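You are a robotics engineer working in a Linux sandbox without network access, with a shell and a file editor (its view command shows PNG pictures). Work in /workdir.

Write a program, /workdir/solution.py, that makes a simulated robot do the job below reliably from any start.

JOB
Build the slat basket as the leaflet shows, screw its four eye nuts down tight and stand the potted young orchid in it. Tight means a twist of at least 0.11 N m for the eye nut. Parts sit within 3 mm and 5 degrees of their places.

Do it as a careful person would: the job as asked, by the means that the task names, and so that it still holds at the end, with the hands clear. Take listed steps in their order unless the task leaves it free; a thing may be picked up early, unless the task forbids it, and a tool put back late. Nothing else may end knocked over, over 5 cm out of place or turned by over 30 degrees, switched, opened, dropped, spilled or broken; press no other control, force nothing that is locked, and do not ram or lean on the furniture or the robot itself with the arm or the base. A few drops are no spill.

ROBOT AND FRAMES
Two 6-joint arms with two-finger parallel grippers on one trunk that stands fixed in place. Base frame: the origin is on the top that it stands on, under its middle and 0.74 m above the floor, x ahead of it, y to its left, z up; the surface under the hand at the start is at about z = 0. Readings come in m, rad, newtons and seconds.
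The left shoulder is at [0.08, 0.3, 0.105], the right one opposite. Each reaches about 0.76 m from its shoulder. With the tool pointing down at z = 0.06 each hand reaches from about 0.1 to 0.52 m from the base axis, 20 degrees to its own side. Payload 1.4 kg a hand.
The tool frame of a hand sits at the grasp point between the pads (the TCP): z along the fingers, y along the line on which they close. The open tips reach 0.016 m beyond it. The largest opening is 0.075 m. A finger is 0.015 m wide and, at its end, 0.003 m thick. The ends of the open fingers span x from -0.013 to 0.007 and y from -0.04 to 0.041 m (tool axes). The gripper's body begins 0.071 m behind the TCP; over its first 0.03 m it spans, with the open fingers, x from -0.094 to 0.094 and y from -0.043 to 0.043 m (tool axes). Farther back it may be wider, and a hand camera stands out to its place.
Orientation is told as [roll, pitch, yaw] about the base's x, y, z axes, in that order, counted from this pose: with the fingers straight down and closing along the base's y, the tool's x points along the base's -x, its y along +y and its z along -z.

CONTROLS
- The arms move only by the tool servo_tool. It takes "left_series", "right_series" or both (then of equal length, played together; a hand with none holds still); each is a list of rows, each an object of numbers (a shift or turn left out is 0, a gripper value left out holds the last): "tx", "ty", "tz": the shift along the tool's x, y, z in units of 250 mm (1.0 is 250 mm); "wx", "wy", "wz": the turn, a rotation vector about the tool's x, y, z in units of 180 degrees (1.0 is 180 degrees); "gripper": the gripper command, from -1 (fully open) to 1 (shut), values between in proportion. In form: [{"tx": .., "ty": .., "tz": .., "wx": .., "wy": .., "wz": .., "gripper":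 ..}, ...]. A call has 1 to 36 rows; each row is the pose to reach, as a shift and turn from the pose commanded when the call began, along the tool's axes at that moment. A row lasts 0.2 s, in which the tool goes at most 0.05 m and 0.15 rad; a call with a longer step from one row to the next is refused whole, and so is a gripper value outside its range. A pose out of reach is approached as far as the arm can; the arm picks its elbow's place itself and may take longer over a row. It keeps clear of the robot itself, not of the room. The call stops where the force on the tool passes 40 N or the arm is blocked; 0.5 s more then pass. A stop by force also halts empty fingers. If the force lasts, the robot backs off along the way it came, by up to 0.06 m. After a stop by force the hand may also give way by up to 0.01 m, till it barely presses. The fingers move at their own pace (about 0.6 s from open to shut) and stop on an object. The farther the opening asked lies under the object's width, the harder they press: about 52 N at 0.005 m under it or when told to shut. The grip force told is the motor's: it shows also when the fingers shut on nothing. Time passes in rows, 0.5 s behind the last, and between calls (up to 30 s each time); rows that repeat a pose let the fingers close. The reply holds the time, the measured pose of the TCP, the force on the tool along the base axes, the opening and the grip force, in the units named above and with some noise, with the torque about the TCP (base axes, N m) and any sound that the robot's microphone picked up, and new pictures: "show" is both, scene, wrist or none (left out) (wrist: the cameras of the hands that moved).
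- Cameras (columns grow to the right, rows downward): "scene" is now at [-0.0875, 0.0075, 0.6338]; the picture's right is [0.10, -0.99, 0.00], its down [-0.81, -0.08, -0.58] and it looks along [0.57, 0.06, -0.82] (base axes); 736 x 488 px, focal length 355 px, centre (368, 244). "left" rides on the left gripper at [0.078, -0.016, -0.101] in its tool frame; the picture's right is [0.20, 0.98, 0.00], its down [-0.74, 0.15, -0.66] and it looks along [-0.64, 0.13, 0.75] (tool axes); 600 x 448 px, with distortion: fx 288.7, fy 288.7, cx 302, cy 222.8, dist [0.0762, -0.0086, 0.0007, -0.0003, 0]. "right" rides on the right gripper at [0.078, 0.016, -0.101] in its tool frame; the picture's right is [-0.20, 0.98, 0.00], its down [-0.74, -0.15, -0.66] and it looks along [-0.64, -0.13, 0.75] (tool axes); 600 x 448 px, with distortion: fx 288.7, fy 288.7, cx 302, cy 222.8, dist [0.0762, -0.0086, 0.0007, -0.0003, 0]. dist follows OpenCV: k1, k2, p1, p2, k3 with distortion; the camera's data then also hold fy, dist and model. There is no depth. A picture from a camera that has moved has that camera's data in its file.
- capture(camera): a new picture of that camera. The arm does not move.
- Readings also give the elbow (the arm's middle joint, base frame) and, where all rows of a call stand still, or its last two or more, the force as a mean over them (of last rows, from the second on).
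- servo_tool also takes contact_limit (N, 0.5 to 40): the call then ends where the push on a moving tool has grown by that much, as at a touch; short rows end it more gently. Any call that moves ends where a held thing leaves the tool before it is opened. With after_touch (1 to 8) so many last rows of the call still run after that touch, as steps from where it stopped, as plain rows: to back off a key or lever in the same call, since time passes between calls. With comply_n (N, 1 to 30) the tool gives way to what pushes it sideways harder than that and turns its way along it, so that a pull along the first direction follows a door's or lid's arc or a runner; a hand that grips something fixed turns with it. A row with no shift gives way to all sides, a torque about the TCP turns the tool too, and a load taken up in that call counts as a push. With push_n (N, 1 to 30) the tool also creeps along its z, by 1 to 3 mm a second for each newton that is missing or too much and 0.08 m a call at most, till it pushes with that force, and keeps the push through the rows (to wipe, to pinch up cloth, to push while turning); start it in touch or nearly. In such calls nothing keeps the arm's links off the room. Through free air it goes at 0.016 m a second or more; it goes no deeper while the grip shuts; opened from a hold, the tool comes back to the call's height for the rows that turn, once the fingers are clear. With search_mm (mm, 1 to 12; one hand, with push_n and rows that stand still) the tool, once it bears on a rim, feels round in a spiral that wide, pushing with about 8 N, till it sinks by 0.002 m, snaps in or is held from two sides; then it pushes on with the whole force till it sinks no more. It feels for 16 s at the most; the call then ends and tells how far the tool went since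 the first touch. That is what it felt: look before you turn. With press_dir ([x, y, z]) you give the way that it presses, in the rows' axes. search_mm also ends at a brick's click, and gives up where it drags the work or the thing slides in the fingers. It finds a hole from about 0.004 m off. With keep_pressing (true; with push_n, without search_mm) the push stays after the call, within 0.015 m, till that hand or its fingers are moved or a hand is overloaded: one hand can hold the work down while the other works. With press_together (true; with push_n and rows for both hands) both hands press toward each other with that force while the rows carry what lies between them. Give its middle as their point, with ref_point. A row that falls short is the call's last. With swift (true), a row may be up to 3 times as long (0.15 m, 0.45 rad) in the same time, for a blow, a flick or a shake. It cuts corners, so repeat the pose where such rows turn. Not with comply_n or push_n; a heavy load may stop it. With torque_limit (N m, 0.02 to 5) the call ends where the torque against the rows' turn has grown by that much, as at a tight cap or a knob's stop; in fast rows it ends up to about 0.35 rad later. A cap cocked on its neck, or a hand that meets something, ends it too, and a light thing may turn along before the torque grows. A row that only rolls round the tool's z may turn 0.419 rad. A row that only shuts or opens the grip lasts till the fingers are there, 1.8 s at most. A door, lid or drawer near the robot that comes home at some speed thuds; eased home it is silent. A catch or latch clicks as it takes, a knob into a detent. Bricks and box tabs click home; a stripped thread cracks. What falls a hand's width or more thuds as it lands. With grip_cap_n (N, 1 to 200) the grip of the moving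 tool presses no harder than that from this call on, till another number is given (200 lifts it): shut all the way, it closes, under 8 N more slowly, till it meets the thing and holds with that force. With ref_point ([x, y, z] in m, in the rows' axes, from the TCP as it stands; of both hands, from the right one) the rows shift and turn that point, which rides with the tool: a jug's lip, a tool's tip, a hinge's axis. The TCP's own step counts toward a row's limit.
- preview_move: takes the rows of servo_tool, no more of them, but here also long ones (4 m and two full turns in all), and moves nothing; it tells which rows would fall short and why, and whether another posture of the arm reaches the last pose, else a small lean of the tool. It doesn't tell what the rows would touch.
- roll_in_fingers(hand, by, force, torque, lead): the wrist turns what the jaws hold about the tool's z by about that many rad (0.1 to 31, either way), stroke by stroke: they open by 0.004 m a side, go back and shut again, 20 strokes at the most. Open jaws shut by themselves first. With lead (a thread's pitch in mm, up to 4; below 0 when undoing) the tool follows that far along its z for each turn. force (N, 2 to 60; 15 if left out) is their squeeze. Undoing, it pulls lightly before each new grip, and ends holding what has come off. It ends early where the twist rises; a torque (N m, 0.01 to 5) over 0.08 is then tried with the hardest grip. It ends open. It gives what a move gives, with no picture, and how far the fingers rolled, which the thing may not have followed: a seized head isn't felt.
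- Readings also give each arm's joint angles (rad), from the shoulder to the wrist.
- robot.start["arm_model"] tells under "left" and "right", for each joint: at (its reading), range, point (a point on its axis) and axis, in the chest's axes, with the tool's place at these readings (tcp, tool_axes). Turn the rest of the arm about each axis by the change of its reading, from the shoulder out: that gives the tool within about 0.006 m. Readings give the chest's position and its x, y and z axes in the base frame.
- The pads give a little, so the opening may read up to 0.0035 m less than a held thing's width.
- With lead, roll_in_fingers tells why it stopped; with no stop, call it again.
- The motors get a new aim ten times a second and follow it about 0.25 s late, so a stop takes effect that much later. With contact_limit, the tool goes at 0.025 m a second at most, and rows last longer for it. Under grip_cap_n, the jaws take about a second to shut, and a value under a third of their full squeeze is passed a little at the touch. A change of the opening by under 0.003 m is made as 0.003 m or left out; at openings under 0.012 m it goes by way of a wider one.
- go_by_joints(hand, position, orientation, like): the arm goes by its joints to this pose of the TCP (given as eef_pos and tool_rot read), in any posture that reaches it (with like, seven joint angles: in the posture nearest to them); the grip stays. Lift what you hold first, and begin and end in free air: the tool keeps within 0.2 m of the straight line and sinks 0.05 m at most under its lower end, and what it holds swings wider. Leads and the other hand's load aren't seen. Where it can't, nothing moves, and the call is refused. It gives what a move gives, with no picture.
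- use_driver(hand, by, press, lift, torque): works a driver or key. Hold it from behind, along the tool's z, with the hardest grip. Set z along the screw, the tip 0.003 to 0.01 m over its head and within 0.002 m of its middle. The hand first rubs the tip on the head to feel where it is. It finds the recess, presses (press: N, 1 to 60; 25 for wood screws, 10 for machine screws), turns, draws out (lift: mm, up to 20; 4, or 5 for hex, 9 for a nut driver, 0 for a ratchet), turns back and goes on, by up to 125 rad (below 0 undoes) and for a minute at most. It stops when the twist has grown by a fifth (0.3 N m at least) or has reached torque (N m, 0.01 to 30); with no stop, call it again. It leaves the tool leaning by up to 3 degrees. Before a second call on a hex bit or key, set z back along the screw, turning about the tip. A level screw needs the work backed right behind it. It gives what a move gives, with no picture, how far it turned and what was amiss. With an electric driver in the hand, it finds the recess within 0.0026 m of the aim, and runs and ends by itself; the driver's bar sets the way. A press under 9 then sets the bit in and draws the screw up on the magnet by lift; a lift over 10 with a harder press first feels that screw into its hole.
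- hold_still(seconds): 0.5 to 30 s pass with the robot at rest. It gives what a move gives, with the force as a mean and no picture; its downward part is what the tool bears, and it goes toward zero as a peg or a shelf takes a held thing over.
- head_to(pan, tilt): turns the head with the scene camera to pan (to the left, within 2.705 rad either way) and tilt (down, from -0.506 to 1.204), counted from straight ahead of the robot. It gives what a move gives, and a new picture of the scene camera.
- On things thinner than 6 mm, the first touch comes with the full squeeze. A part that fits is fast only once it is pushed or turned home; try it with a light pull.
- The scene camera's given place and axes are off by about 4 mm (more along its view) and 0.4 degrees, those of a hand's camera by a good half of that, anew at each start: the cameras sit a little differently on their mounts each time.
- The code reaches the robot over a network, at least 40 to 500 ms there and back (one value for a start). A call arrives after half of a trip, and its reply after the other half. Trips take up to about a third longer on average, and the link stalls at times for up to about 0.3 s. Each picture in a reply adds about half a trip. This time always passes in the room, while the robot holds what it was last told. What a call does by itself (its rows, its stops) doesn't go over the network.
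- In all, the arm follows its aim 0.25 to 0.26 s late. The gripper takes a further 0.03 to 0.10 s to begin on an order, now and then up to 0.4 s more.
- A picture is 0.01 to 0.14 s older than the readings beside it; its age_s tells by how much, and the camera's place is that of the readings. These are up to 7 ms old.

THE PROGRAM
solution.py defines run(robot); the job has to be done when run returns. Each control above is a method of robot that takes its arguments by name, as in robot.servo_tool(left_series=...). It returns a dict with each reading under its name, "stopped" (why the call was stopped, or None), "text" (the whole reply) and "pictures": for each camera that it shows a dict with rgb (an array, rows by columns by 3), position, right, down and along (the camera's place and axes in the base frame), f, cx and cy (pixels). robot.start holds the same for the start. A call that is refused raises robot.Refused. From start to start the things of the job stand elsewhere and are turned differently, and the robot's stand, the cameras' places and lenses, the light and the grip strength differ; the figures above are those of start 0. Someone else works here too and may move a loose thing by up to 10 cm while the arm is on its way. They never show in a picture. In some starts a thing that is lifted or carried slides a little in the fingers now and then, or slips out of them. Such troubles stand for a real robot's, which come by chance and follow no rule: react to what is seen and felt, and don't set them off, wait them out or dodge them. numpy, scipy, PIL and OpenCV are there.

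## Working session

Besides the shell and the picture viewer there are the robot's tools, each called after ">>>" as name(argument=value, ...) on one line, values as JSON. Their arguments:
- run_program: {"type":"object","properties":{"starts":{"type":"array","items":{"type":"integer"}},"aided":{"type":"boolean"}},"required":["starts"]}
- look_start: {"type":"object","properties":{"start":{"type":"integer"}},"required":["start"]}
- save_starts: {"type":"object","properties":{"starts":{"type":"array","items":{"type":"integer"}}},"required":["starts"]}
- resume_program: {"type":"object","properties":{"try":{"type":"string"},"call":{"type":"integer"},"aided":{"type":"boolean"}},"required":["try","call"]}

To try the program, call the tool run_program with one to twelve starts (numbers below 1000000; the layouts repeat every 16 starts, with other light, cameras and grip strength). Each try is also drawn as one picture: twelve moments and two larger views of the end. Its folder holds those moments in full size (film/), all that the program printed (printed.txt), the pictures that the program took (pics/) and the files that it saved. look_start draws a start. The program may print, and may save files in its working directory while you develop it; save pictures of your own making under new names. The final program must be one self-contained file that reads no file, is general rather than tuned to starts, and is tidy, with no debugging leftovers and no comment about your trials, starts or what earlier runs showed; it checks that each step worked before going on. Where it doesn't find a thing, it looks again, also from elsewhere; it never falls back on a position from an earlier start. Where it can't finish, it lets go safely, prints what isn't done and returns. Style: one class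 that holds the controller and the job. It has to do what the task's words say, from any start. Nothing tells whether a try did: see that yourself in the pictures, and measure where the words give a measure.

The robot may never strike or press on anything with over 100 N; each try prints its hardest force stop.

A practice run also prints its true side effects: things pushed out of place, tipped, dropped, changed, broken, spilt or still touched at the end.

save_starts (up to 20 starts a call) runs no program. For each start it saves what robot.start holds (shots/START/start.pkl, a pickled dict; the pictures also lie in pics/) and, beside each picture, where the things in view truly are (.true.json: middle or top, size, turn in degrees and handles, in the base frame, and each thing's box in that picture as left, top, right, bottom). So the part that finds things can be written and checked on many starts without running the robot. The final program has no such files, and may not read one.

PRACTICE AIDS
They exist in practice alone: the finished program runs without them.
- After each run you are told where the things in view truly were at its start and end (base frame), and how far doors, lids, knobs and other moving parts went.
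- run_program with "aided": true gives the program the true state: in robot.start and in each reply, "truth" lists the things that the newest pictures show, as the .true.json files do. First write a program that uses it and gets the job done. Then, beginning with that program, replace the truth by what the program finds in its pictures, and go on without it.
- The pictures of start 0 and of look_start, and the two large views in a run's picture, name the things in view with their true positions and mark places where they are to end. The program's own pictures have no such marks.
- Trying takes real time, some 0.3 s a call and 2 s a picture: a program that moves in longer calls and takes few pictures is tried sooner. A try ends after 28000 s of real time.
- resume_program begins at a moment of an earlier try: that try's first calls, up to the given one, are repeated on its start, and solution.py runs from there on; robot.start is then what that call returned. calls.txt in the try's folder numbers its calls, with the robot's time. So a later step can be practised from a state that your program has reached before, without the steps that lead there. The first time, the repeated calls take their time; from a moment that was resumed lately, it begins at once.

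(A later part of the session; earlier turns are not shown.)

View /workdir/tmp/a.png

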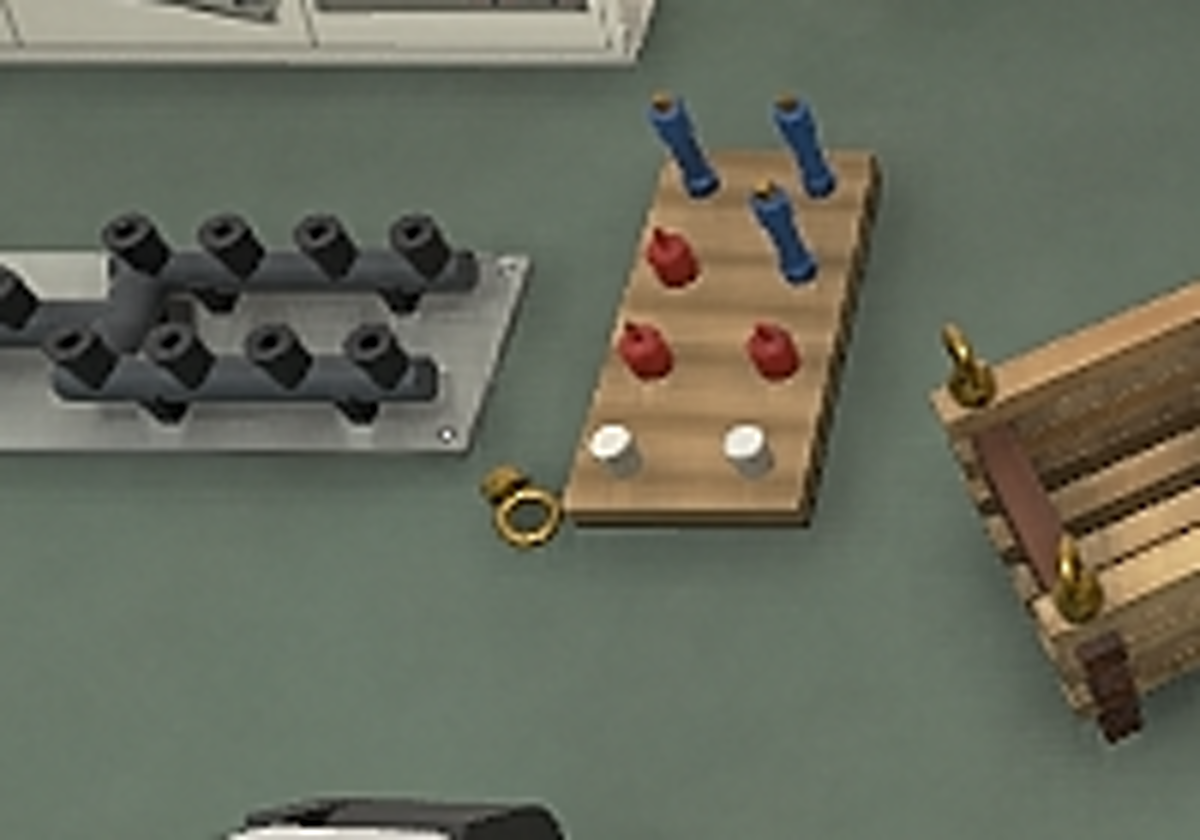

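```bash
cd /workdir && sed -n 40,260p src/m_arm.py; cat dev/tr.py; cat tmp/stub.py; grep -n "^def identify" -A26 src/b_vision.py
```

```text
    def opening(self, hand):
        return self.reply[hand + '_grip_width']

    def motor_angles(self, hand, angles):
        """What the motors have to read for the joints to be at these angles."""
        arm = self.arms[hand]
        read = np.array(angles, float)
        for _ in range(3):
            read = read + angles - true_angles(arm, read, arm.errors)
        return read

    def look(self, hand):
        """The hand camera's view, from the last reply if that holds one."""
        if hand not in self.reply.get('pictures', {}):
            self.call('capture', camera=hand)
        arm, picture = self.arms[hand], self.reply['pictures'][hand]
        read = inverse(arm, frame(EYE, arm.shift) @ picture_pose(picture) @ inv(arm.mount))[0]
        view = make_view(picture, camera_pose(arm, read, arm.errors))
        view.hand, view.read = hand, read
        view.tool = forward(arm, true_angles(arm, read, arm.errors))[0]
        for side in (-1, 1):
            finger = (FINGER + [0, self.opening(hand) / 2 + 0.001, 0]) * [1, side, 1]
            cover(view, place(view.tool, finger), 3)
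        cover(view, place(view.tool, RAIL), 5)
        return view

    def seen_doubt(self, view, pose, doubt):
        """Covariance of where a thing of known pose appears, owing to the arm's play and to this
        doubt about its errors."""
        arm = self.arms[view.hand]
        relative = inv(view.pose) @ pose
        slopes = np.array([offset(pose, camera_pose(arm, view.read, arm.errors + 1e-4 * one) @ relative)
                           for one in np.eye(len(ERROR_SIZES))]).T / 1e-4
        play = slopes[:, :6] * PLAY
        return slopes @ doubt @ slopes.T + play @ play.T + spread(0.001, 0.001, 0.0002, 0.0002)

    def learn_errors(self, view, fit):
        """Take in a sighting of the basket; solve anew for the arm's errors and for where the basket
        stood in each round of sightings."""
        arm, count = self.arms[view.hand], len(ERROR_SIZES)
        noise = self.seen_doubt(view, fit.pose, 0 * arm.doubt) + inv(fit.information + inv(spread(0.1, 0.1, 0.1, 0.1)))
        arm.sightings.append((view.read, inv(view.pose) @ fit.pose, np.linalg.cholesky(inv(noise)).T, len(arm.stands) - 1))
        read, seen, weight, which = (np.array(column) for column in zip(*arm.sightings))
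        guesses = np.r_[0 * ERROR_SIZES, np.ravel(arm.stands)]
        sizes = np.r_[ERROR_SIZES, [0.008, 0.008, 0.02] * len(arm.stands)]

        def misfit(scaled):
            values = guesses + sizes * scaled
            poses = camera_pose(arm, read, values[:count]) @ seen
            due = values[count:].reshape(-1, 3)[which]
            steps = np.c_[rotvec(poses[:, :3, :3] @ about(2, -due[:, 2])), poses[:, :3, 3] - due * [1, 1, 0]]
            steps = np.einsum('nij,nj->ni', weight, steps)
            return np.r_[(steps / (1 + (steps ** 2).sum(1, keepdims=True) / 30) ** 0.25).ravel(), scaled]

        result = least_squares(misfit, np.r_[arm.errors / ERROR_SIZES, np.zeros(len(sizes) - count)], max_nfev=25)
        values = guesses + sizes * result.x
        arm.errors, arm.limits = values[:count], arm.ranges + values[:6, None]
        arm.doubt = (inv(result.jac.T @ result.jac) * np.outer(sizes, sizes))[:count, :count]
        self.basket.pose = flat(*values[-3:])

    # ------------------------------------------------------------ moving

    def servo(self, hand, poses, opening=None, after=0, look=False, free=False, **options):
        """Play these poses (as the motors read them), one a row, and change the opening after so many.
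        In free air the place where the tool comes to rest tells its aim. True if nothing stopped it."""
        arm = self.arms[hand]
        for begin in range(0, len(poses), 36):
            part = poses[begin:begin + 36]
            rows = as_rows(arm.aim, part)
            if opening is not None:
                for row in rows[max(after - begin, 0):]:
                    row['gripper'] = float(np.clip(1 - 2 * opening / WIDEST, -1, 1))
            show = 'wrist' if look and begin + 36 >= len(poses) else 'none'
            reply = self.call('servo_tool', **{hand + '_series': rows}, show=show, **options)
            if reply['stopped'] or 'out of reach' in reply['text']:
                arm.aim, arm.rests = self.read_pose(hand), 0
                return False
            arm.aim = part[-1]
        if free:
            arm.rests += 1
            arm.aim = nudge(arm.aim, offset(arm.aim, self.read_pose(hand)) / min(arm.rests, 12))
        return True

    def set_opening(self, hand, opening, **options):
        self.servo(hand, [self.arms[hand].aim] * 3, opening, **options)

    def motor_poses(self, hand, angles):
        """The tool's poses as the motors read them when the joints are at these angles."""
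        return list(forward(self.arms[hand], self.motor_angles(hand, angles))[0])

    def rows_along(self, hand, angles, pace, start):
        """Rows from a pose (as read) through these joint angles, spaced by the pace (1 is the fastest)."""
        arm = self.arms[hand]
        read = np.vstack([inverse(arm, start)[0], self.motor_angles(hand, angles)])
        fine = np.vstack([np.linspace(a, b, 20, endpoint=False) for a, b in zip(read, read[1:])] + [read[-1:]])
        poses = forward(arm, fine)[0]
        turns = norm(rotvec(poses[1:, :3, :3] @ np.swapaxes(poses[:-1, :3, :3], 1, 2)), axis=1)
        effort = np.maximum(norm(np.diff(poses[:, :3, 3], axis=0), axis=1) / 0.045, turns / 0.135)
        effort = np.r_[0, np.cumsum(effort / np.repeat(np.broadcast_to(pace, len(angles)), 20) + 1e-9)]
        marks = np.linspace(0, effort[-1], int(effort[-1]) + 2)[1:]
        return list(forward(arm, np.array([np.interp(marks, effort, joint) for joint in fine.T]).T)[0])

    def line(self, hand, goal):
        """Joint angles along the straight way to a pose."""
        start = self.tool(hand)
        step = offset(start, goal)
        count = 1 + int(max(norm(step[:3]) / 0.1, norm(step[3:]) / 0.01))
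        angles, margins = inverse(self.arms[hand], nudge(start, np.arange(1, count + 1)[:, None] / count * step))
        if margins.min() < -0.03:
            raise Setback('a pose is out of reach')
        return angles

    def move(self, hand, goal, pace=0.4, **options):
        """Go straight to a pose in free air and come to rest there."""
        rows = self.rows_along(hand, self.line(hand, goal), pace, self.arms[hand].aim)
        self.arrive(hand, rows + rows[-1:], **options)

    def arrive(self, hand, rows, **options):
        arrived = self.servo(hand, rows, free=True, **options)
        self.check_load(hand)
        if not arrived:
            self.arms[hand].shunned.append(rows[-1])
            raise Setback('the arm was stopped on its way')

    def glide(self, hand, goal, pace, **options):
        """Go straight to a pose, keeping the tool's present lag behind its aim. True if nothing stopped it."""
        start = self.read_pose(hand)
        lag = offset(start, self.arms[hand].aim)
        rows = self.rows_along(hand, self.line(hand, goal), pace, start)
        return self.servo(hand, [nudge(row, lag) for row in rows], **options)

    def settle(self, hand, goal, within, tries):
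        """Take out what is left of the way to a pose."""
        for _ in range(tries):
            miss = offset(self.tool(hand), goal)
            if norm(miss[3:5]) < within and abs(miss[5]) < 2 * within and norm(miss[:3]) < 0.01:
                return
            self.glide(hand, goal, 0.3)

    def lower(self, hand, goal, beyond, pace, limit, **options):
        """Go down to a pose and a little beyond it, till something is touched. How far above the pose that is."""
        gap = np.inf
        for _ in range(4):
            untouched = self.glide(hand, raised(goal, -beyond), pace, contact_limit=limit, **options)
            before, gap = gap, self.tool(hand)[2, 3] - goal[2, 3]
            if untouched or gap < 0.0015 or before - gap < 0.001:
                break
        return gap

    def press(self, hand, goal):
        """Go down to a pose, or bear lightly on what is met before it, and take a picture."""
        gap = self.lower(hand, goal, 0, 0.07, 5)
        self.servo(hand, [raised(self.arms[hand].aim, -0.0016 * (gap > 0.002))], look=True)

    def check_load(self, hand):
        """Make sure that the load is in the fingers; if not, open them before they catch hold of it anyhow."""
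        load = self.arms[hand].load
        if load and not -0.004 < self.opening(hand) - load.form.width < 0.004:
            self.arms[hand].load = None
            self.set_opening(hand, load.form.opening)
            raise Setback(f'the {load.form.kind} is not in the fingers')
"""Tracing harness for development tries."""
from exp import watchdog, quiet, readlog
from dbg import *
import core, sys, time, traceback, functools
ALLF=[f for k,fs in FORMS.items() for f in fs[:1 if k=='orchid' else 2]]+[FLOOR]+[f for fs in FORMS.values() for f in fs[2:]]+FORMS['orchid'][1:2]
class Pk(pickle.Pickler):
    def persistent_id(s,o):
        for k,f in enumerate(ALLF):
            if o is f: return ('f',k)
            if o is f.shape: return ('s',k)
class Up(pickle.Unpickler):
    def persistent_load(s,p): return ALLF[p[1]] if p[0]=='f' else ALLF[p[1]].shape
def ps(P):
    return '(%.1f,%.1f,%.1f y%.0f t%.0f)'%(*(P[:3,3]*1000),np.degrees(yaw_of(P)),np.degrees(np.arccos(np.clip(abs(P[2,2]),0,1))))
def br(a):
    if isinstance(a,np.ndarray) and a.shape==(4,4): return ps(a)
    if isinstance(a,SimpleNamespace):
        if hasattr(a,'form'): return a.form.kind+('~' if a.form.becomes else '')+(ps(a.pose) if a.pose is not None else '')
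        if hasattr(a,'edges') and hasattr(a,'pose'): return show(a)+ps(a.pose)
        if hasattr(a,'rgb'): return 'view'
        return getattr(a,'kind','ns')
    if isinstance(a,(tuple,list)): return '['+' '.join(map(br,a))[:400]+']'
    if isinstance(a,(float,np.floating)): return '%.4f'%a
    if isinstance(a,np.ndarray): return str(a.round(4).ravel()[:6])
    if callable(a): return 'fn'
    return str(a)
class T(BasketBuilder):
    n=0; idle=0; depth=0; truth=None; notes=()
    def p(s,*a): print('%4d %6.1f'%(s.n,s.reply['time_s']),' '*s.depth+' '.join(map(str,a)))
    def call(s,control,**kw):
        r=super().call(control,**kw); s.n+=1
        if r.get('truth'): s.truth=r['truth']
        slim={k:v for k,v in r.items() if k not in('pictures','text','arm_model')}
        with open('log.pkl','ab') as f: pickle.dump((s.n,control,{k:v for k,v in kw.items() if 'series' not in k},slim),f)
        h=next((h for h in HANDS if h+'_series' in kw),None)
        if control=='preview_move':
            if 'every row' not in r['text']: s.p('preview',h,r['text'][:60],r['text'][r['text'].find('(row'):][:90])
        elif h:
            std=('time_s','left_','right_','chest','head pan')
            ex=[l[:160] for l in r['text'].split('\n') if l and not l.startswith(std) and 'joints allow' not in l and 'picture' not in l and 'stops so far' not in l]
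            rows=kw[h+'_series']
            s.p('.',h[0].upper(),len(rows),{k:v for k,v in kw.items() if 'series' not in k and k!='show'} or '',ps(s.tool(h)),'F',r[h+'_force'],'Tz',r[h+'_wrist_torque'][2],'w',r[h+'_grip_width'],ex or '')
        return r
    def shot(s,view,items,text):
        cv2.imwrite('v%04d_%s.jpg'%(s.n,text.split()[0]),draw(view,items,scale=1.5,text='%d %s'%(s.n,text)),[1,85])
    def true_near(s,kind,pose):
        if not s.truth: return ''
        key={'nut':'eye nut'}.get(kind,kind); c=place(pose,[0,0,0.0183 if kind=='nut' else 0])
        T_=[t for t in s.truth if key in t['name']]
        if not T_: return ''
        t=min(T_,key=lambda t:norm(c[:2]-t['centre'][:2]))
        return 'TRUE d(%.1f,%.1f) z%.1f yaw%.0f tilt%.0f'%(*(1000*(c[:2]-t['centre'][:2])),1000*t['centre'][2],t['yaw'],t['tilt'])
    def sight(s,view,thing,*a,**k):
        fit=super().sight(view,thing,*a,**k); P=fit.pose if fit else thing.pose
        s.p('sight',thing.form.kind,br(fit),'moved',(offset(thing.pose,P)[3:]*1000).round(1),s.true_near(thing.form.kind,P))
        load=s.arms[view.hand].load
        s.shot(view,[(thing.shape,P)]+([(load.shape,view.tool@load.held)] if load else []),thing.form.kind.split()[-1]+' '+show(fit)); return fit
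    def sight_load(s,view):
        load=s.arms[view.hand].load; old=load.held; ok=super().sight_load(view); e=offset(old,load.held)
        s.p('sight_load',bool(ok),np.degrees(e[:3]).round(1),(e[3:]*1000).round(1))
        s.shot(view,[(load.shape,view.tool@load.held)],'load %s'%bool(ok)); return ok
    def find_parts(s,view,*a,**k):
        op=view.open.copy(); r=super().find_parts(view,*a,**k); view=SimpleNamespace(**{**view.__dict__,'open':op})
        s.p('parts',[br(p)+'%.2f'%getattr(p,'merit',0) for p in s.parts],'missing',[s.missing(k) for k in COUNTS])
        s.shot(view,[(t.shape,t.pose) for t in s.things()],'parts'); return r
    def look(s,hand):
        v=super().look(hand); pic=s.reply['pictures'][hand]
        with open('lk%04d.pkl'%s.n,'wb') as f: Pk(f).dump(({k:({a:b for a,b in x.items() if a not in('pictures','truth')} if k=='reply' else x) for k,x in s.__dict__.items() if k not in('robot','fixtures')},hand,{**pic,'rgb':cv2.imencode('.png',np.asarray(pic['rgb']),[16,1])[1]}))
        return v
    def turned_over(s,view,thing):
        if 'slat' in thing.form.kind: s.p('holes',holes_show(view,thing.pose))
        return super().turned_over(view,thing)
    def dump(s):
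        with open('st%04d.pkl'%s.n,'wb') as f: Pk(f).dump({k:({a:b for a,b in v.items() if a!='pictures'} if k=='reply' else v) for k,v in s.__dict__.items() if k!='robot'})
def traced(name):
    f=getattr(BasketBuilder,name)
    @functools.wraps(f)
    def g(s,*a,**k):
        if name in STEP: s.dump()
        s.p('>',name,*map(br,a)); s.depth+=1; t0=time.process_time()
        try: r=f(s,*a,**k)
        except Exception as e:
            if not getattr(e,'told',0):
                e.told=1; s.p('!!',type(e).__name__,str(e)[:300]); s.notes+=('%d %s: %s'%(s.n,name,str(e)[:90]),)
                if not isinstance(e,Setback): traceback.print_exc(file=sys.stdout)
            raise
        finally: s.depth-=1
        if r is not None: s.p('<',name,br(r),'cpu %.1f'%(time.process_time()-t0))
        return r
    setattr(T,name,g)
STEP=('resume_nut','set_up_floor','add','survey','put_down')
for name in STEP+('calibrate','search','take','grasp','lay','choose_site','choose_grip','choose_way','choose_spot','compare','onto_rods','thread_slat','screw','stand_orchid','lower','park','gauge','inspect','find_basket'):
    if hasattr(BasketBuilder,name): traced(name)
def go(robot,limit=4000,resume=None,cls=None,hack=None):
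    watchdog(limit); real=sys.stdout; quiet(); t0=time.time(); cls=cls or T
    if resume:
        s=cls.__new__(cls); s.__dict__.update(Up(open('/workdir/runs/'+resume,'rb')).load()); s.robot=robot; s.reply={**s.reply,**robot.start,'pictures':{}}; s.notes=()
        s.basket.__dict__.setdefault('loose',False); s.__dict__.setdefault('dismissed',[]); feet(s)
    else: s=cls(robot)
    if hack: hack(s)
    try: s.build()
    except BaseException: traceback.print_exc(file=sys.stdout); s.notes+=(traceback.format_exc()[-300:],)
    sys.stdout=real; print('calls',s.n,'sim %.0f real %.0f'%(s.reply['time_s'],time.time()-t0),'left',s.unused); print('\n'.join(s.notes[:14]))
def feet(s):
    for a in s.arms.values(): a.foot=a.base-a.shift
    return s
def state(f):
    s=BasketBuilder.__new__(BasketBuilder); s.__dict__.update(Up(open(f,'rb')).load()); return feet(s)
def view_at(run,n,later=False):
    """State at the step that holds call n (arm errors from the next dump), and that call's view."""
    import glob
    d=glob.glob('/workdir/runs/%s*'%run)[0]; L=readlog(d+'/log.pkl'); S=sorted(glob.glob(d+'/st*.pkl')); at=[int(f[-8:-4]) for f in S]
    k=max(i for i,a in enumerate(at) if a<n); s=state(S[k]); nx=state(S[min(k+1,len(S)-1)])
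    for h in HANDS:
        s.arms[h]=nx.arms[h]; s.arms[h].__dict__.setdefault('shift',np.zeros(3)); s.arms[h].__dict__.setdefault('shunned',[]); s.arms[h].load=None
    P=[f for f in sorted(glob.glob(d+'/pics/*.png'),key=lambda f:int(os.path.basename(f).split('_')[0])) if not os.path.basename(f).startswith('000')]
    C=[e for e in L if e[1] in('head_to','capture') or e[2].get('show')=='wrist']
    i=[e[0] for e in C].index(n); cam=P[i].split('_')[-1][:-4]; pic=load(P[i]); s.reply={**C[i][3],'pictures':{cam:pic}}
    if cam=='scene':
        v=make_view(pic,picture_pose(pic)); s.hide_robot(v)
    else: v=s.look(cam)
    return s,v

def look_at(run,n):
    """State just before the look at call n, and that view."""
    import glob
    d,hand,pic=Up(open(glob.glob('/workdir/runs/%s*/lk%04d.pkl'%(run,n))[0],'rb')).load(); s=BasketBuilder.__new__(BasketBuilder); s.__dict__.update(d)
    s.reply['pictures']={hand:{**pic,'rgb':cv2.imdecode(pic['rgb'],1)}}; return feet(s),s.look(hand)
import sys; sys.path.insert(0,'/workdir/dev')
def run(robot):
    from tr import go
    go(robot,2600)
300:def identify(view, forms, foot, others=()):
301-    """The part that the picture most likely shows near this foot: in which of its forms, just where, and with what merit."""
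302-    def matched(form, yaw):
303-        pose = foot @ flat(0, 0, np.radians(yaw)) @ form.rest
304-        if form.kind == 'nut':
305-            score, pose = silhouette_match(view, form.shape, pose)
306-        else:
307-            fit = locate(view, form.shape, pose, spread(0.01, 0.07, 0.006, 0.001), others)
308-            score, pose = (merit(fit), fit.pose) if fit and fit.colour > 0.75 else (0, pose)
309-        pose = raised(grounded(pose @ inv(form.rest)), foot[2, 3]) @ form.rest
310-        return SimpleNamespace(form=form, shape=form.shape, pose=pose, merit=score)
311-
312-    return max((matched(form, yaw) for form in forms for yaw in form.yaws), key=lambda part: part.merit + part.form.favour)
313-
314-
315-def fixtures(view):
316-    """Heights of what else stands on the table, and of the walls: whatever isn't seen to be green
317-    top, as high as it could be for all that the view shows."""
318-    green = from_above(view, [view.colours[GREEN]], 0, 0)[0] > 0.5
319-    _, labels, stats, _ = cv2.connectedComponentsWithStats(cv2.erode(green.astype(np.uint8), disc(0.008)))
320-    large = (labels > 0) & (stats[labels, cv2.CC_STAT_AREA] > 0.01 / CELL ** 2)
321-    if not large.any():
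322-        raise Setback('the table top is not in view')
323-    room = np.zeros(green.shape, np.float32)
324-    stamp(room, np.vstack([GRID[large], GRID[large] - EYE[0]]) + UP)
325-    room = cv2.dilate(room, disc(0.008)) > 0
326-    taken = (from_above(view, [view.colours[GREEN]], 0, 1)[0] < 0.5) & room & (GRID[..., 0] > 0.1)
```

```bash
cd /workdir/tmp && python3 mont.py a.png 4 0.75 ../runs/048_start104/pics/{220,224,225,231,233,237,238,245,247,251,252,258}_left.png; grep -n "^def holes_show" -A22 ../src/b_vision.py
```

```text
289:def holes_show(view, pose):
290-    """How much darker than the wood the darkest spot near the ends of a slat's upper face is; None if hidden."""
291-    ends = [place(pose, np.outer(side * np.linspace(0.036, 0.062, 27), EYE[0])) + LAYER / 2 * UP for side in (-1, 1)]
292-    light = [sample(view.rgb.sum(2), project(view, end)) + 10 for end in ends if in_sight(view, end).mean() > 0.8]
293-    return max((1 - np.percentile(line[line > 10], 5) / np.median(line) for line in light), default=None)
294-
295-
296-def merit(fit):
297-    return fit.edges + fit.colour
298-
299-
300-def identify(view, forms, foot, others=()):
301-    """The part that the picture most likely shows near this foot: in which of its forms, just where, and with what merit."""
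302-    def matched(form, yaw):
303-        pose = foot @ flat(0, 0, np.radians(yaw)) @ form.rest
304-        if form.kind == 'nut':
305-            score, pose = silhouette_match(view, form.shape, pose)
306-        else:
307-            fit = locate(view, form.shape, pose, spread(0.01, 0.07, 0.006, 0.001), others)
308-            score, pose = (merit(fit), fit.pose) if fit and fit.colour > 0.75 else (0, pose)
309-        pose = raised(grounded(pose @ inv(form.rest)), foot[2, 3]) @ form.rest
310-        return SimpleNamespace(form=form, shape=form.shape, pose=pose, merit=score)
311-
```

View /workdir/tmp/a.png

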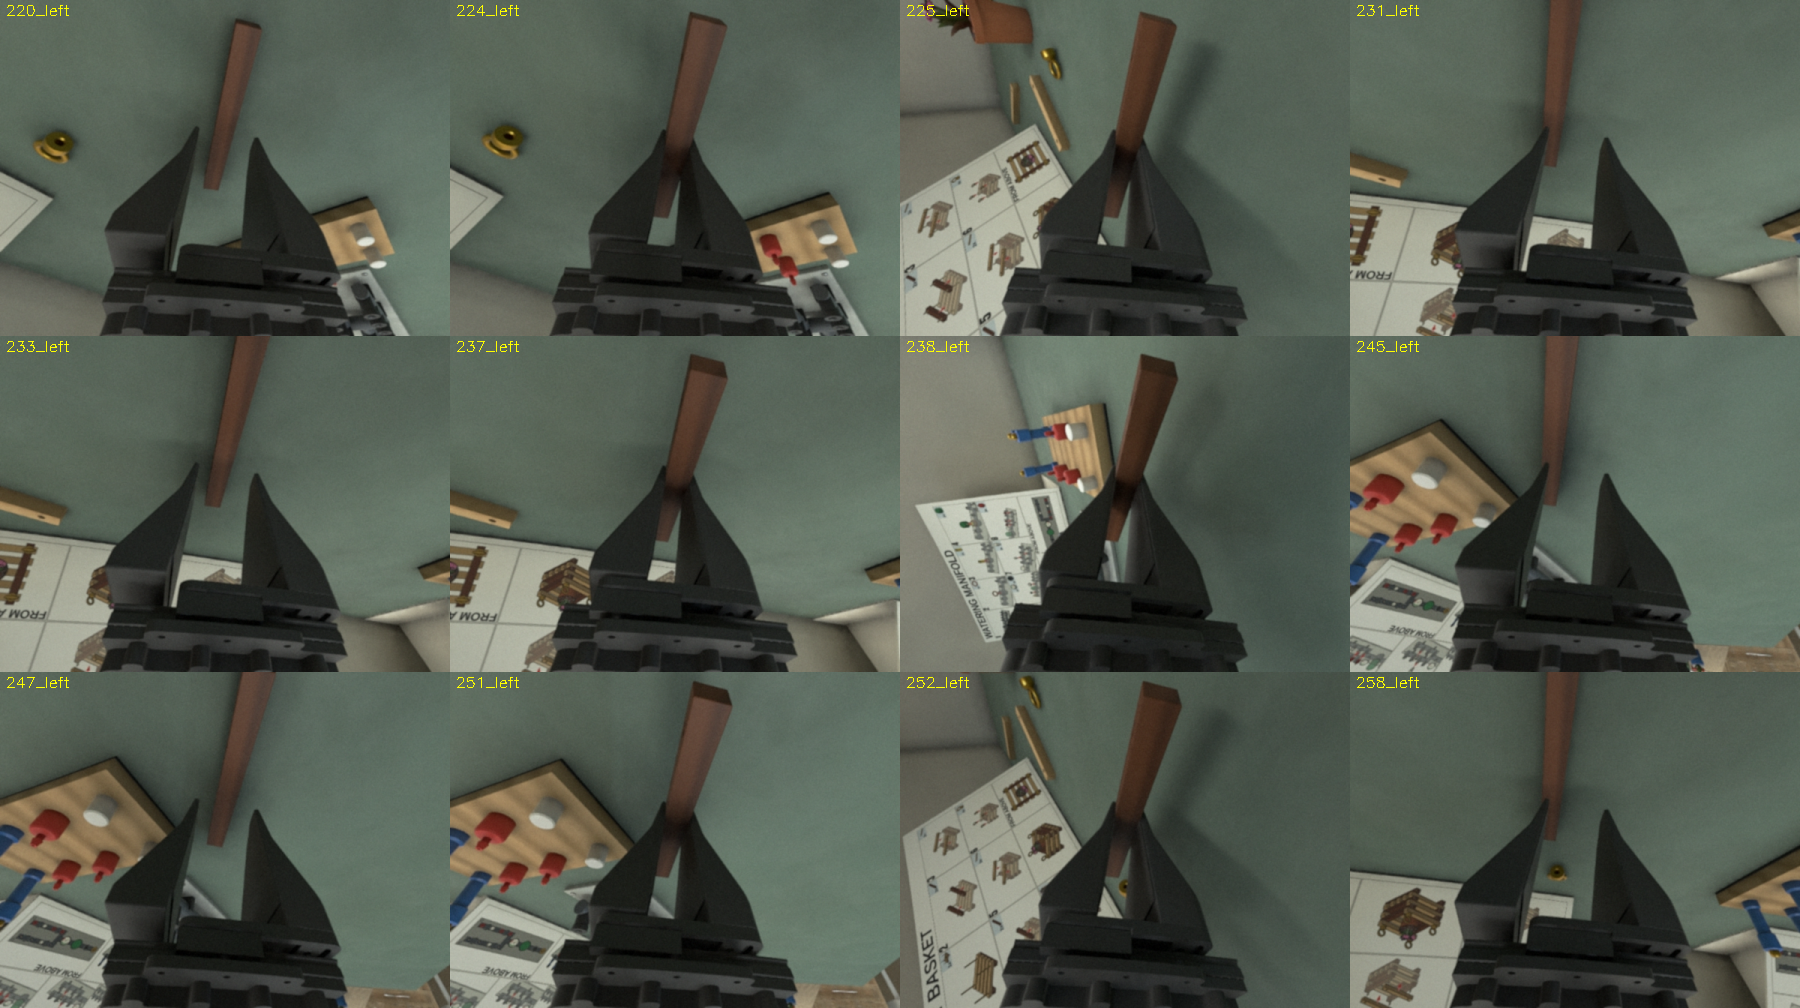

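```bash
cd /workdir && grep -c "> grasp .* slat~" runs/0[34]*/out.txt | grep -v ":0"; grep -h "> grasp .* slat~" runs/0[34]*/out.txt | head -20 | cut -c1-150
```

```text
(no output)
```

```bash
cd /workdir && grep -l "slat~" runs/0*/out.txt | head -30; grep -h "holes " runs/0[34]*/out.txt | awk '{v=$4; if (v!="None" && v+0<0.45) print}' | head; grep -n "35, 145\|tipped" dev/*.py tmp/*.py | grep -v core.py | head
```

```text
runs/037_start36/out.txt
runs/038_start40/out.txt
runs/042_start70/out.txt
  84  251.6   holes 0.036917865
 147  365.2   holes 0.2875567
  70  186.2   holes 0.04957843
tmp/solution_v1.py:417:    """A slat with its holes upright, and one on its side, which is let go tipped past its corner."""
tmp/solution_v1.py:428:    tipped = frame(about(0, np.radians([35, 145])), (0, 0, 0.0115))
tmp/solution_v1.py:430:                        [across((0, 10, 20), (0, -8, 8)), awkward], release=tipped, becomes=level, **traits)
tmp/solution_v1.py:1412:        tipped = load.form.becomes and load.form.fit[load.grip]
tmp/solution_v1.py:1413:        form, releases = (load.form.becomes, load.form.release) if tipped else (load.form, load.form.rest[None])
```

```bash
cd /workdir && for r in 037_start36 038_start40 042_start70; do echo $r; grep -n "slat~\|holes 0.0\|holes 0.2" runs/$r/out.txt | cut -c1-170 | head -8; done
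```

```text
037_start36
327:  84  251.6   holes 0.036917865
329:  84  251.6  > choose_grip [pale slat(446.5,-229.7,7.5 y113 t0) pale slat~(465.8,50.2,8.0 y151 t90) pale slat(329.4,-351.4,7.5 y0 t0) pale slat(138.7,32.0,7.5 y63 t0)
378:  99  283.2  > choose_grip [pale slat(446.5,-229.7,7.5 y113 t0) pale slat~(465.8,50.2,8.0 y151 t90) pale slat(329.4,-351.4,7.5 y0 t0)]
558: 152  391.8  > choose_grip [pale slat(446.5,-229.7,7.5 y113 t0) pale slat~(465.8,50.2,8.0 y151 t90)]
613: 169  430.5  > choose_grip [pale slat~(465.8,50.2,8.0 y151 t90)]
614: 169  430.5  < choose_grip [left pale slat~(465.8,50.2,8.0 y151 t90) 15] cpu 0.0
615: 169  430.5  > take left pale slat~(465.8,50.2,8.0 y151 t90) 15
038_start40
483: 147  365.2   holes 0.2875567
485: 147  365.2  > choose_grip [pale slat(472.0,-16.1,7.5 y69 t0) pale slat~(155.0,-188.1,8.0 y86 t90)]
532: 160  392.1  > choose_grip [pale slat~(155.0,-188.1,8.0 y86 t90)]
533: 160  392.1  < choose_grip [left pale slat~(155.0,-188.1,8.0 y86 t90) 15] cpu 0.0
534: 160  392.1  > take left pale slat~(155.0,-188.1,8.0 y86 t90) 15
042_start70
232:  70  186.2   holes 0.04957843
234:  70  186.2  > choose_grip [dark slat(256.3,-195.1,7.5 y79 t0) dark slat~(239.4,-99.7,8.0 y74 t90) dark slat(464.6,68.4,7.5 y110 t0)]
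247:  74  199.9  > choose_grip [dark slat(256.3,-195.1,7.5 y79 t0) dark slat~(239.4,-99.7,8.0 y74 t90) dark slat(464.6,68.4,7.5 y110 t0)]
449: 135  315.4  > choose_grip [dark slat(256.3,-195.1,7.5 y79 t0) dark slat~(239.4,-99.7,8.0 y74 t90)]
496: 148  340.3  > choose_grip [dark slat~(239.4,-99.7,8.0 y74 t90)]
497: 148  340.3  < choose_grip [right dark slat~(239.4,-99.7,8.0 y74 t90) 6] cpu 0.0
498: 148  340.3  > take right dark slat~(239.4,-99.7,8.0 y74 t90) 6
```

```bash
cd /workdir && sed -n 615,680p runs/037_start36/out.txt | cut -c1-170 | grep -v "sight_load"; echo; sed -n 498,550p runs/042_start70/out.txt | cut -c1-170| grep -v "sight_load" | tail -32
```

```text
 169  430.5  > take left pale slat~(465.8,50.2,8.0 y151 t90) 15
 169  430.5   > park right
 170  434.2    . R 14  (308.4,-307.0,492.9 y-179 t85) F [-0.1, 0.8, -0.7] Tz 0.0 w 0.0301 
 171  437.8   . L 14  (460.0,50.5,58.7 y151 t20) F [0.1, -0.1, 0.3] Tz 0.04 w 0.036 
 171  437.8   sight pale slat n35 e1.00 c1.00 s26.5(442.5,91.1,9.0 y150 t90) moved [-23.4  41.    1. ] TRUE d(-9.5,-3.9) z8.0 yaw-30 tilt0
 171  437.8   holes 0.68878996
 171  437.8  < take False cpu 0.6
 171  437.8  > choose_grip [pale slat(442.5,91.1,7.5 y150 t0)]
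 171  437.8  < choose_grip [left pale slat(442.5,91.1,7.5 y150 t0) 25] cpu 0.0
 171  437.8  > take left pale slat(442.5,91.1,7.5 y150 t0) 25
 171  437.8   > park right
 172  440.0   . L 3  (436.6,93.7,56.9 y150 t20) F [0.0, 0.0, 0.9] Tz -0.03 w 0.036 
 172  440.0   sight pale slat n66 e0.98 c0.94 s5.3(450.0,88.2,5.1 y150 t0) moved [ 7.6 -2.9 -2.4] TRUE d(-2.0,-6.8) z8.0 yaw-30 tilt0
 172  440.0   holes 0.76543826
 172  440.0   > grasp left pale slat(450.0,88.2,5.1 y150 t0) 25
 173  441.8    . L 3  (445.0,90.7,33.4 y150 t20) F [0.6, -0.6, 1.1] Tz 0.0 w 0.036 
 173  441.8    > lower left (445.2,91.0,18.4 y150 t20) 0 0.1200 8
 174  443.2     . L 3 {'contact_limit': 8} (445.5,90.9,18.1 y150 t19) F [0.3, -0.2, 1.1] Tz -0.04 w 0.036 
 174  443.2    < lower -0.0003 cpu 0.0
 175  444.8    . L 3 {'grip_cap_n': 200} (445.0,90.1,17.6 y149 t19) F [0.6, -0.1, -0.8] Tz 0.01 w 0.0149 
 176  446.4   . L 4  (445.6,90.2,51.4 y149 t19) F [0.1, 0.0, -0.6] Tz -0.01 w 0.0149 
 176  446.4  < take True cpu 0.6
 176  446.4  > choose_way left pale slat
 176  446.4  < choose_way [[3 1] (0.0,52.0,82.5 y0 t0)] cpu 0.0
 176  446.4  > thread_slat left [3 1] (0.0,52.0,82.5 y0 t0)
 176  446.4   > onto_rods left (0.0,52.0,7.5 y0 t0) [-0.052   0.     -0.0075  0.052   0.     -0.0075] 0.0930 8
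 176  446.4    > park right
 177  451.4    . L 19  (192.2,-51.7,128.9 y45 t20) F [0.7, 0.7, 0.5] Tz 0.01 w 0.0149 
 177  451.4    > compare left 0.0060
 177  451.4     sight floor n360 e0.75 c0.90 s12.1(224.3,-91.8,2.5 y44 t1) moved [0.1 1.4 2.5] TRUE d(-1.7,-8.8) z49.0 yaw-135 tilt0
 177  451.4    < compare [(224.3,-91.8,2.5 y44 t1) (-1.4,50.9,113.2 y1 t1)] cpu 1.9
 178  454.5    . L 1  (192.9,-48.9,123.3 y44 t21) F [-0.1, -0.4, 0.3] Tz 0.0 w 0.0149 
 179  455.5    . L 1  (192.7,-50.4,122.2 y44 t21) F [0.8, -1.4, 0.5] Tz 0.01 w 0.0149 
 180  456.5    . L 1  (193.2,-49.1,122.3 y44 t21) F [1.4, -1.5, 0.3] Tz 0.01 w 0.0149 
 180  456.5    > lower left (193.0,-49.5,110.9 y44 t21) 0 0.0700 5
 181  458.1     . L 4 {'contact_limit': 5} (192.6,-49.8,113.1 y44 t21) F [0.1, 0.2, -0.3] Tz -0.01 w 0.0149 
 181  458.1    < lower 0.0023 cpu 0.0
 182  459.0    . L 1  (193.0,-50.0,110.3 y44 t21) F [-1.1, 0.4, -0.7] Tz 0.02 w 0.0149 
 182  459.0    > compare left
 182  459.0     sight floor n376 e0.75 c0.89 s12.3(225.4,-91.6,2.7 y44 t1) moved [1.1 0.2 2.7] TRUE d(-0.6,-8.6) z49.0 yaw-135 tilt0
 182  459.0    < compare [(225.4,-91.6,2.7 y44 t1) (0.1,51.5,94.7 y-1 t1)] cpu 1.1
 182  459.0   < onto_rods (225.4,-91.6,2.7 y44 t1) cpu 3.1
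 182  459.0   > lower left (194.1,-48.4,97.8 y44 t20) 0 0.2000 10
 183  461.5    . L 2 {'contact_limit': 10} (193.5,-49.0,98.8 y44 t21) F [0.5, -0.6, 1.8] Tz 0.04 w 0.0149 
 183  461.5   < lower 0.0010 cpu 0.0
 184  463.1   . L 3  (193.4,-48.2,97.6 y44 t21) F [-0.5, -0.9, -0.3] Tz 0.02 w 0.0301 
 184  463.1 > add nut
 184  463.1  > choose_grip [nut~(253.6,445.3,10.1 y-160 t77) nut~(239.4,118.9,10.1 y-140 t77) nut~(165.2,142.1,10.1 y-60 t77) nut~(204.5,199.5,10.1 y-150 t77)]
 184  463.1  < choose_grip [left nut~(253.6,445.3,10.1 y-160 t77) 1] cpu 0.1
 184  463.1  > take left nut~(253.6,445.3,10.1 y-160 t77) 1
 184  463.1   > park right
 185  471.3   . L 36  (246.4,469.7,80.1 y-70 t33) F [-0.8, -0.1, 0.6] Tz -0.01 w 0.045 
 186  472.5   . L 2  (246.3,470.4,49.6 y-70 t33) F [1.2, -0.8, 0.4] Tz 0.03 w 0.045 
 186  472.5   sight nut n113 e0.83 c0.98 s1.0(246.1,441.4,10.3 y-159 t77) moved [-7.5 -3.9  0.2] TRUE d(-4.2,-4.9) z6.0 yaw-159 tilt103
 187  474.2   . L 2  (238.4,465.8,48.6 y-69 t33) F [1.0, 0.6, 0.0] Tz 0.01 w 0.045 
 187  474.2   sight nut n112 e0.81 c0.98 s0.2(245.8,442.4,10.4 y-159 t77) moved [-0.3  1.   0. ] TRUE d(-4.5,-3.9) z6.0 yaw-159 tilt103
 187  474.2   > grasp left nut~(245.8,442.4,10.4 y-159 t77) 1
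 188  475.9    . L 2  (238.4,467.4,32.4 y-69 t33) F [-0.8, -0.3, 0.8] Tz 0.0 w 0.045 
 189  476.9    . L 1  (236.1,464.4,32.5 y-69 t33) F [1.0, 0.8, 0.0] Tz 0.0 w 0.045 
 190  477.9    . L 1  (237.0,465.8,32.5 y-70 t33) F [-0.1, -1.3, 0.3] Tz -0.04 w 0.045 
 190  477.9    > lower left (236.9,466.1,19.3 y-69 t33) 0.0030 0.0500 3
 191  480.5     . L 8 {'contact_limit': 3} (236.8,465.6,19.4 y-70 t33) F [0.4, -0.3, -0.6] Tz 0.02 w 0.045 ["stopped in row 8 (left hand): the force on the tool changed b
 191  480.5    < lower 0.0001 cpu 0.0

 152  348.2    < lower 0.0003 cpu 0.0
 153  349.6    . R 3 {'grip_cap_n': 200} (232.4,-119.1,19.8 y-106 t10) F [-0.4, 0.6, 0.4] Tz 0.01 w 0.015 
 154  350.8   . R 3  (232.8,-118.8,54.3 y-106 t10) F [0.2, 0.4, -0.5] Tz -0.02 w 0.015 
 154  350.8  < take True cpu 0.8
 154  350.8  > choose_way right dark slat
 154  350.8  < choose_way [[2 1] (52.0,0.0,67.5 y-90 t0)] cpu 0.0
 154  350.8  > thread_slat right [2 1] (52.0,0.0,67.5 y-90 t0)
 154  350.8   > onto_rods right (52.0,0.0,7.5 y-90 t0) [-0.052   0.     -0.0075  0.052   0.     -0.0075] 0.0930 8
 154  350.8    > park left
 155  353.8    . R 11  (189.3,128.5,126.7 y-134 t10) F [-0.6, -1.4, 0.2] Tz 0.02 w 0.015 
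 155  353.8    > compare right 0.0060
 155  353.8     sight floor n401 e0.72 c0.92 s11.1(229.6,94.3,0.9 y135 t1) moved [0.7 0.4 0.9] TRUE d(-0.4,1.3) z49.0 yaw-44 tilt0
 155  353.8    < compare [(229.6,94.3,0.9 y135 t1) (52.2,2.9,113.9 y-89 t1)] cpu 0.7
 156  355.5    . R 2  (192.6,130.2,124.6 y-135 t9) F [0.1, -1.2, -0.5] Tz 0.0 w 0.015 
 156  355.5    > compare right 0.0020
 156  355.5     sight floor n383 e0.70 c0.93 s13.0(229.9,94.4,0.9 y135 t1) moved [0.3 0.2 0.9] TRUE d(-0.1,1.4) z49.0 yaw-44 tilt0
 156  355.5    < compare [(229.9,94.4,0.9 y135 t1) (51.7,0.1,111.8 y-90 t0)] cpu 0.5
 157  356.8    . R 1  (191.1,129.0,118.8 y-135 t9) F [-1.2, -3.6, -2.5] Tz 0.01 w 0.015 
 158  357.6    . R 1  (190.0,129.4,119.8 y-135 t9) F [0.4, 2.6, 0.8] Tz 0.0 w 0.015 
 159  358.4    . R 1  (190.7,130.6,120.7 y-135 t9) F [-0.7, -0.8, 0.3] Tz 0.0 w 0.015 
 159  358.4    > lower right (190.8,129.5,107.9 y-135 t9) 0 0.0700 5
 160  359.9     . R 5 {'contact_limit': 5} (191.1,129.6,107.4 y-135 t9) F [0.3, 2.0, 0.4] Tz -0.01 w 0.015 
 160  359.9    < lower -0.0005 cpu 0.0
 161  360.7    . R 1  (191.0,129.5,107.0 y-135 t9) F [-0.5, 0.5, 0.6] Tz 0.0 w 0.015 
 161  360.7    > compare right
 161  360.7     sight floor n390 e0.71 c0.91 s10.5(229.4,94.1,1.1 y135 t1) moved [-0.5 -0.4  1.1] TRUE d(-0.6,1.1) z49.0 yaw-44 tilt0
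 161  360.7    < compare [(229.4,94.1,1.1 y135 t1) (52.0,0.9,94.1 y-90 t0)] cpu 0.4
 161  360.7   < onto_rods (229.4,94.1,1.1 y135 t1) cpu 1.7
 161  360.7   > lower right (191.0,129.2,80.2 y-135 t9) 0 0.2000 10
 162  362.9    . R 3 {'contact_limit': 10} (190.6,129.0,81.1 y-135 t9) F [0.3, 1.9, 2.7] Tz 0.0 w 0.015 
 162  362.9   < lower 0.0009 cpu 0.0
 163  364.4   . R 3  (190.3,129.1,80.8 y-135 t9) F [-0.7, 0.0, -0.1] Tz 0.0 w 0.0297 
```

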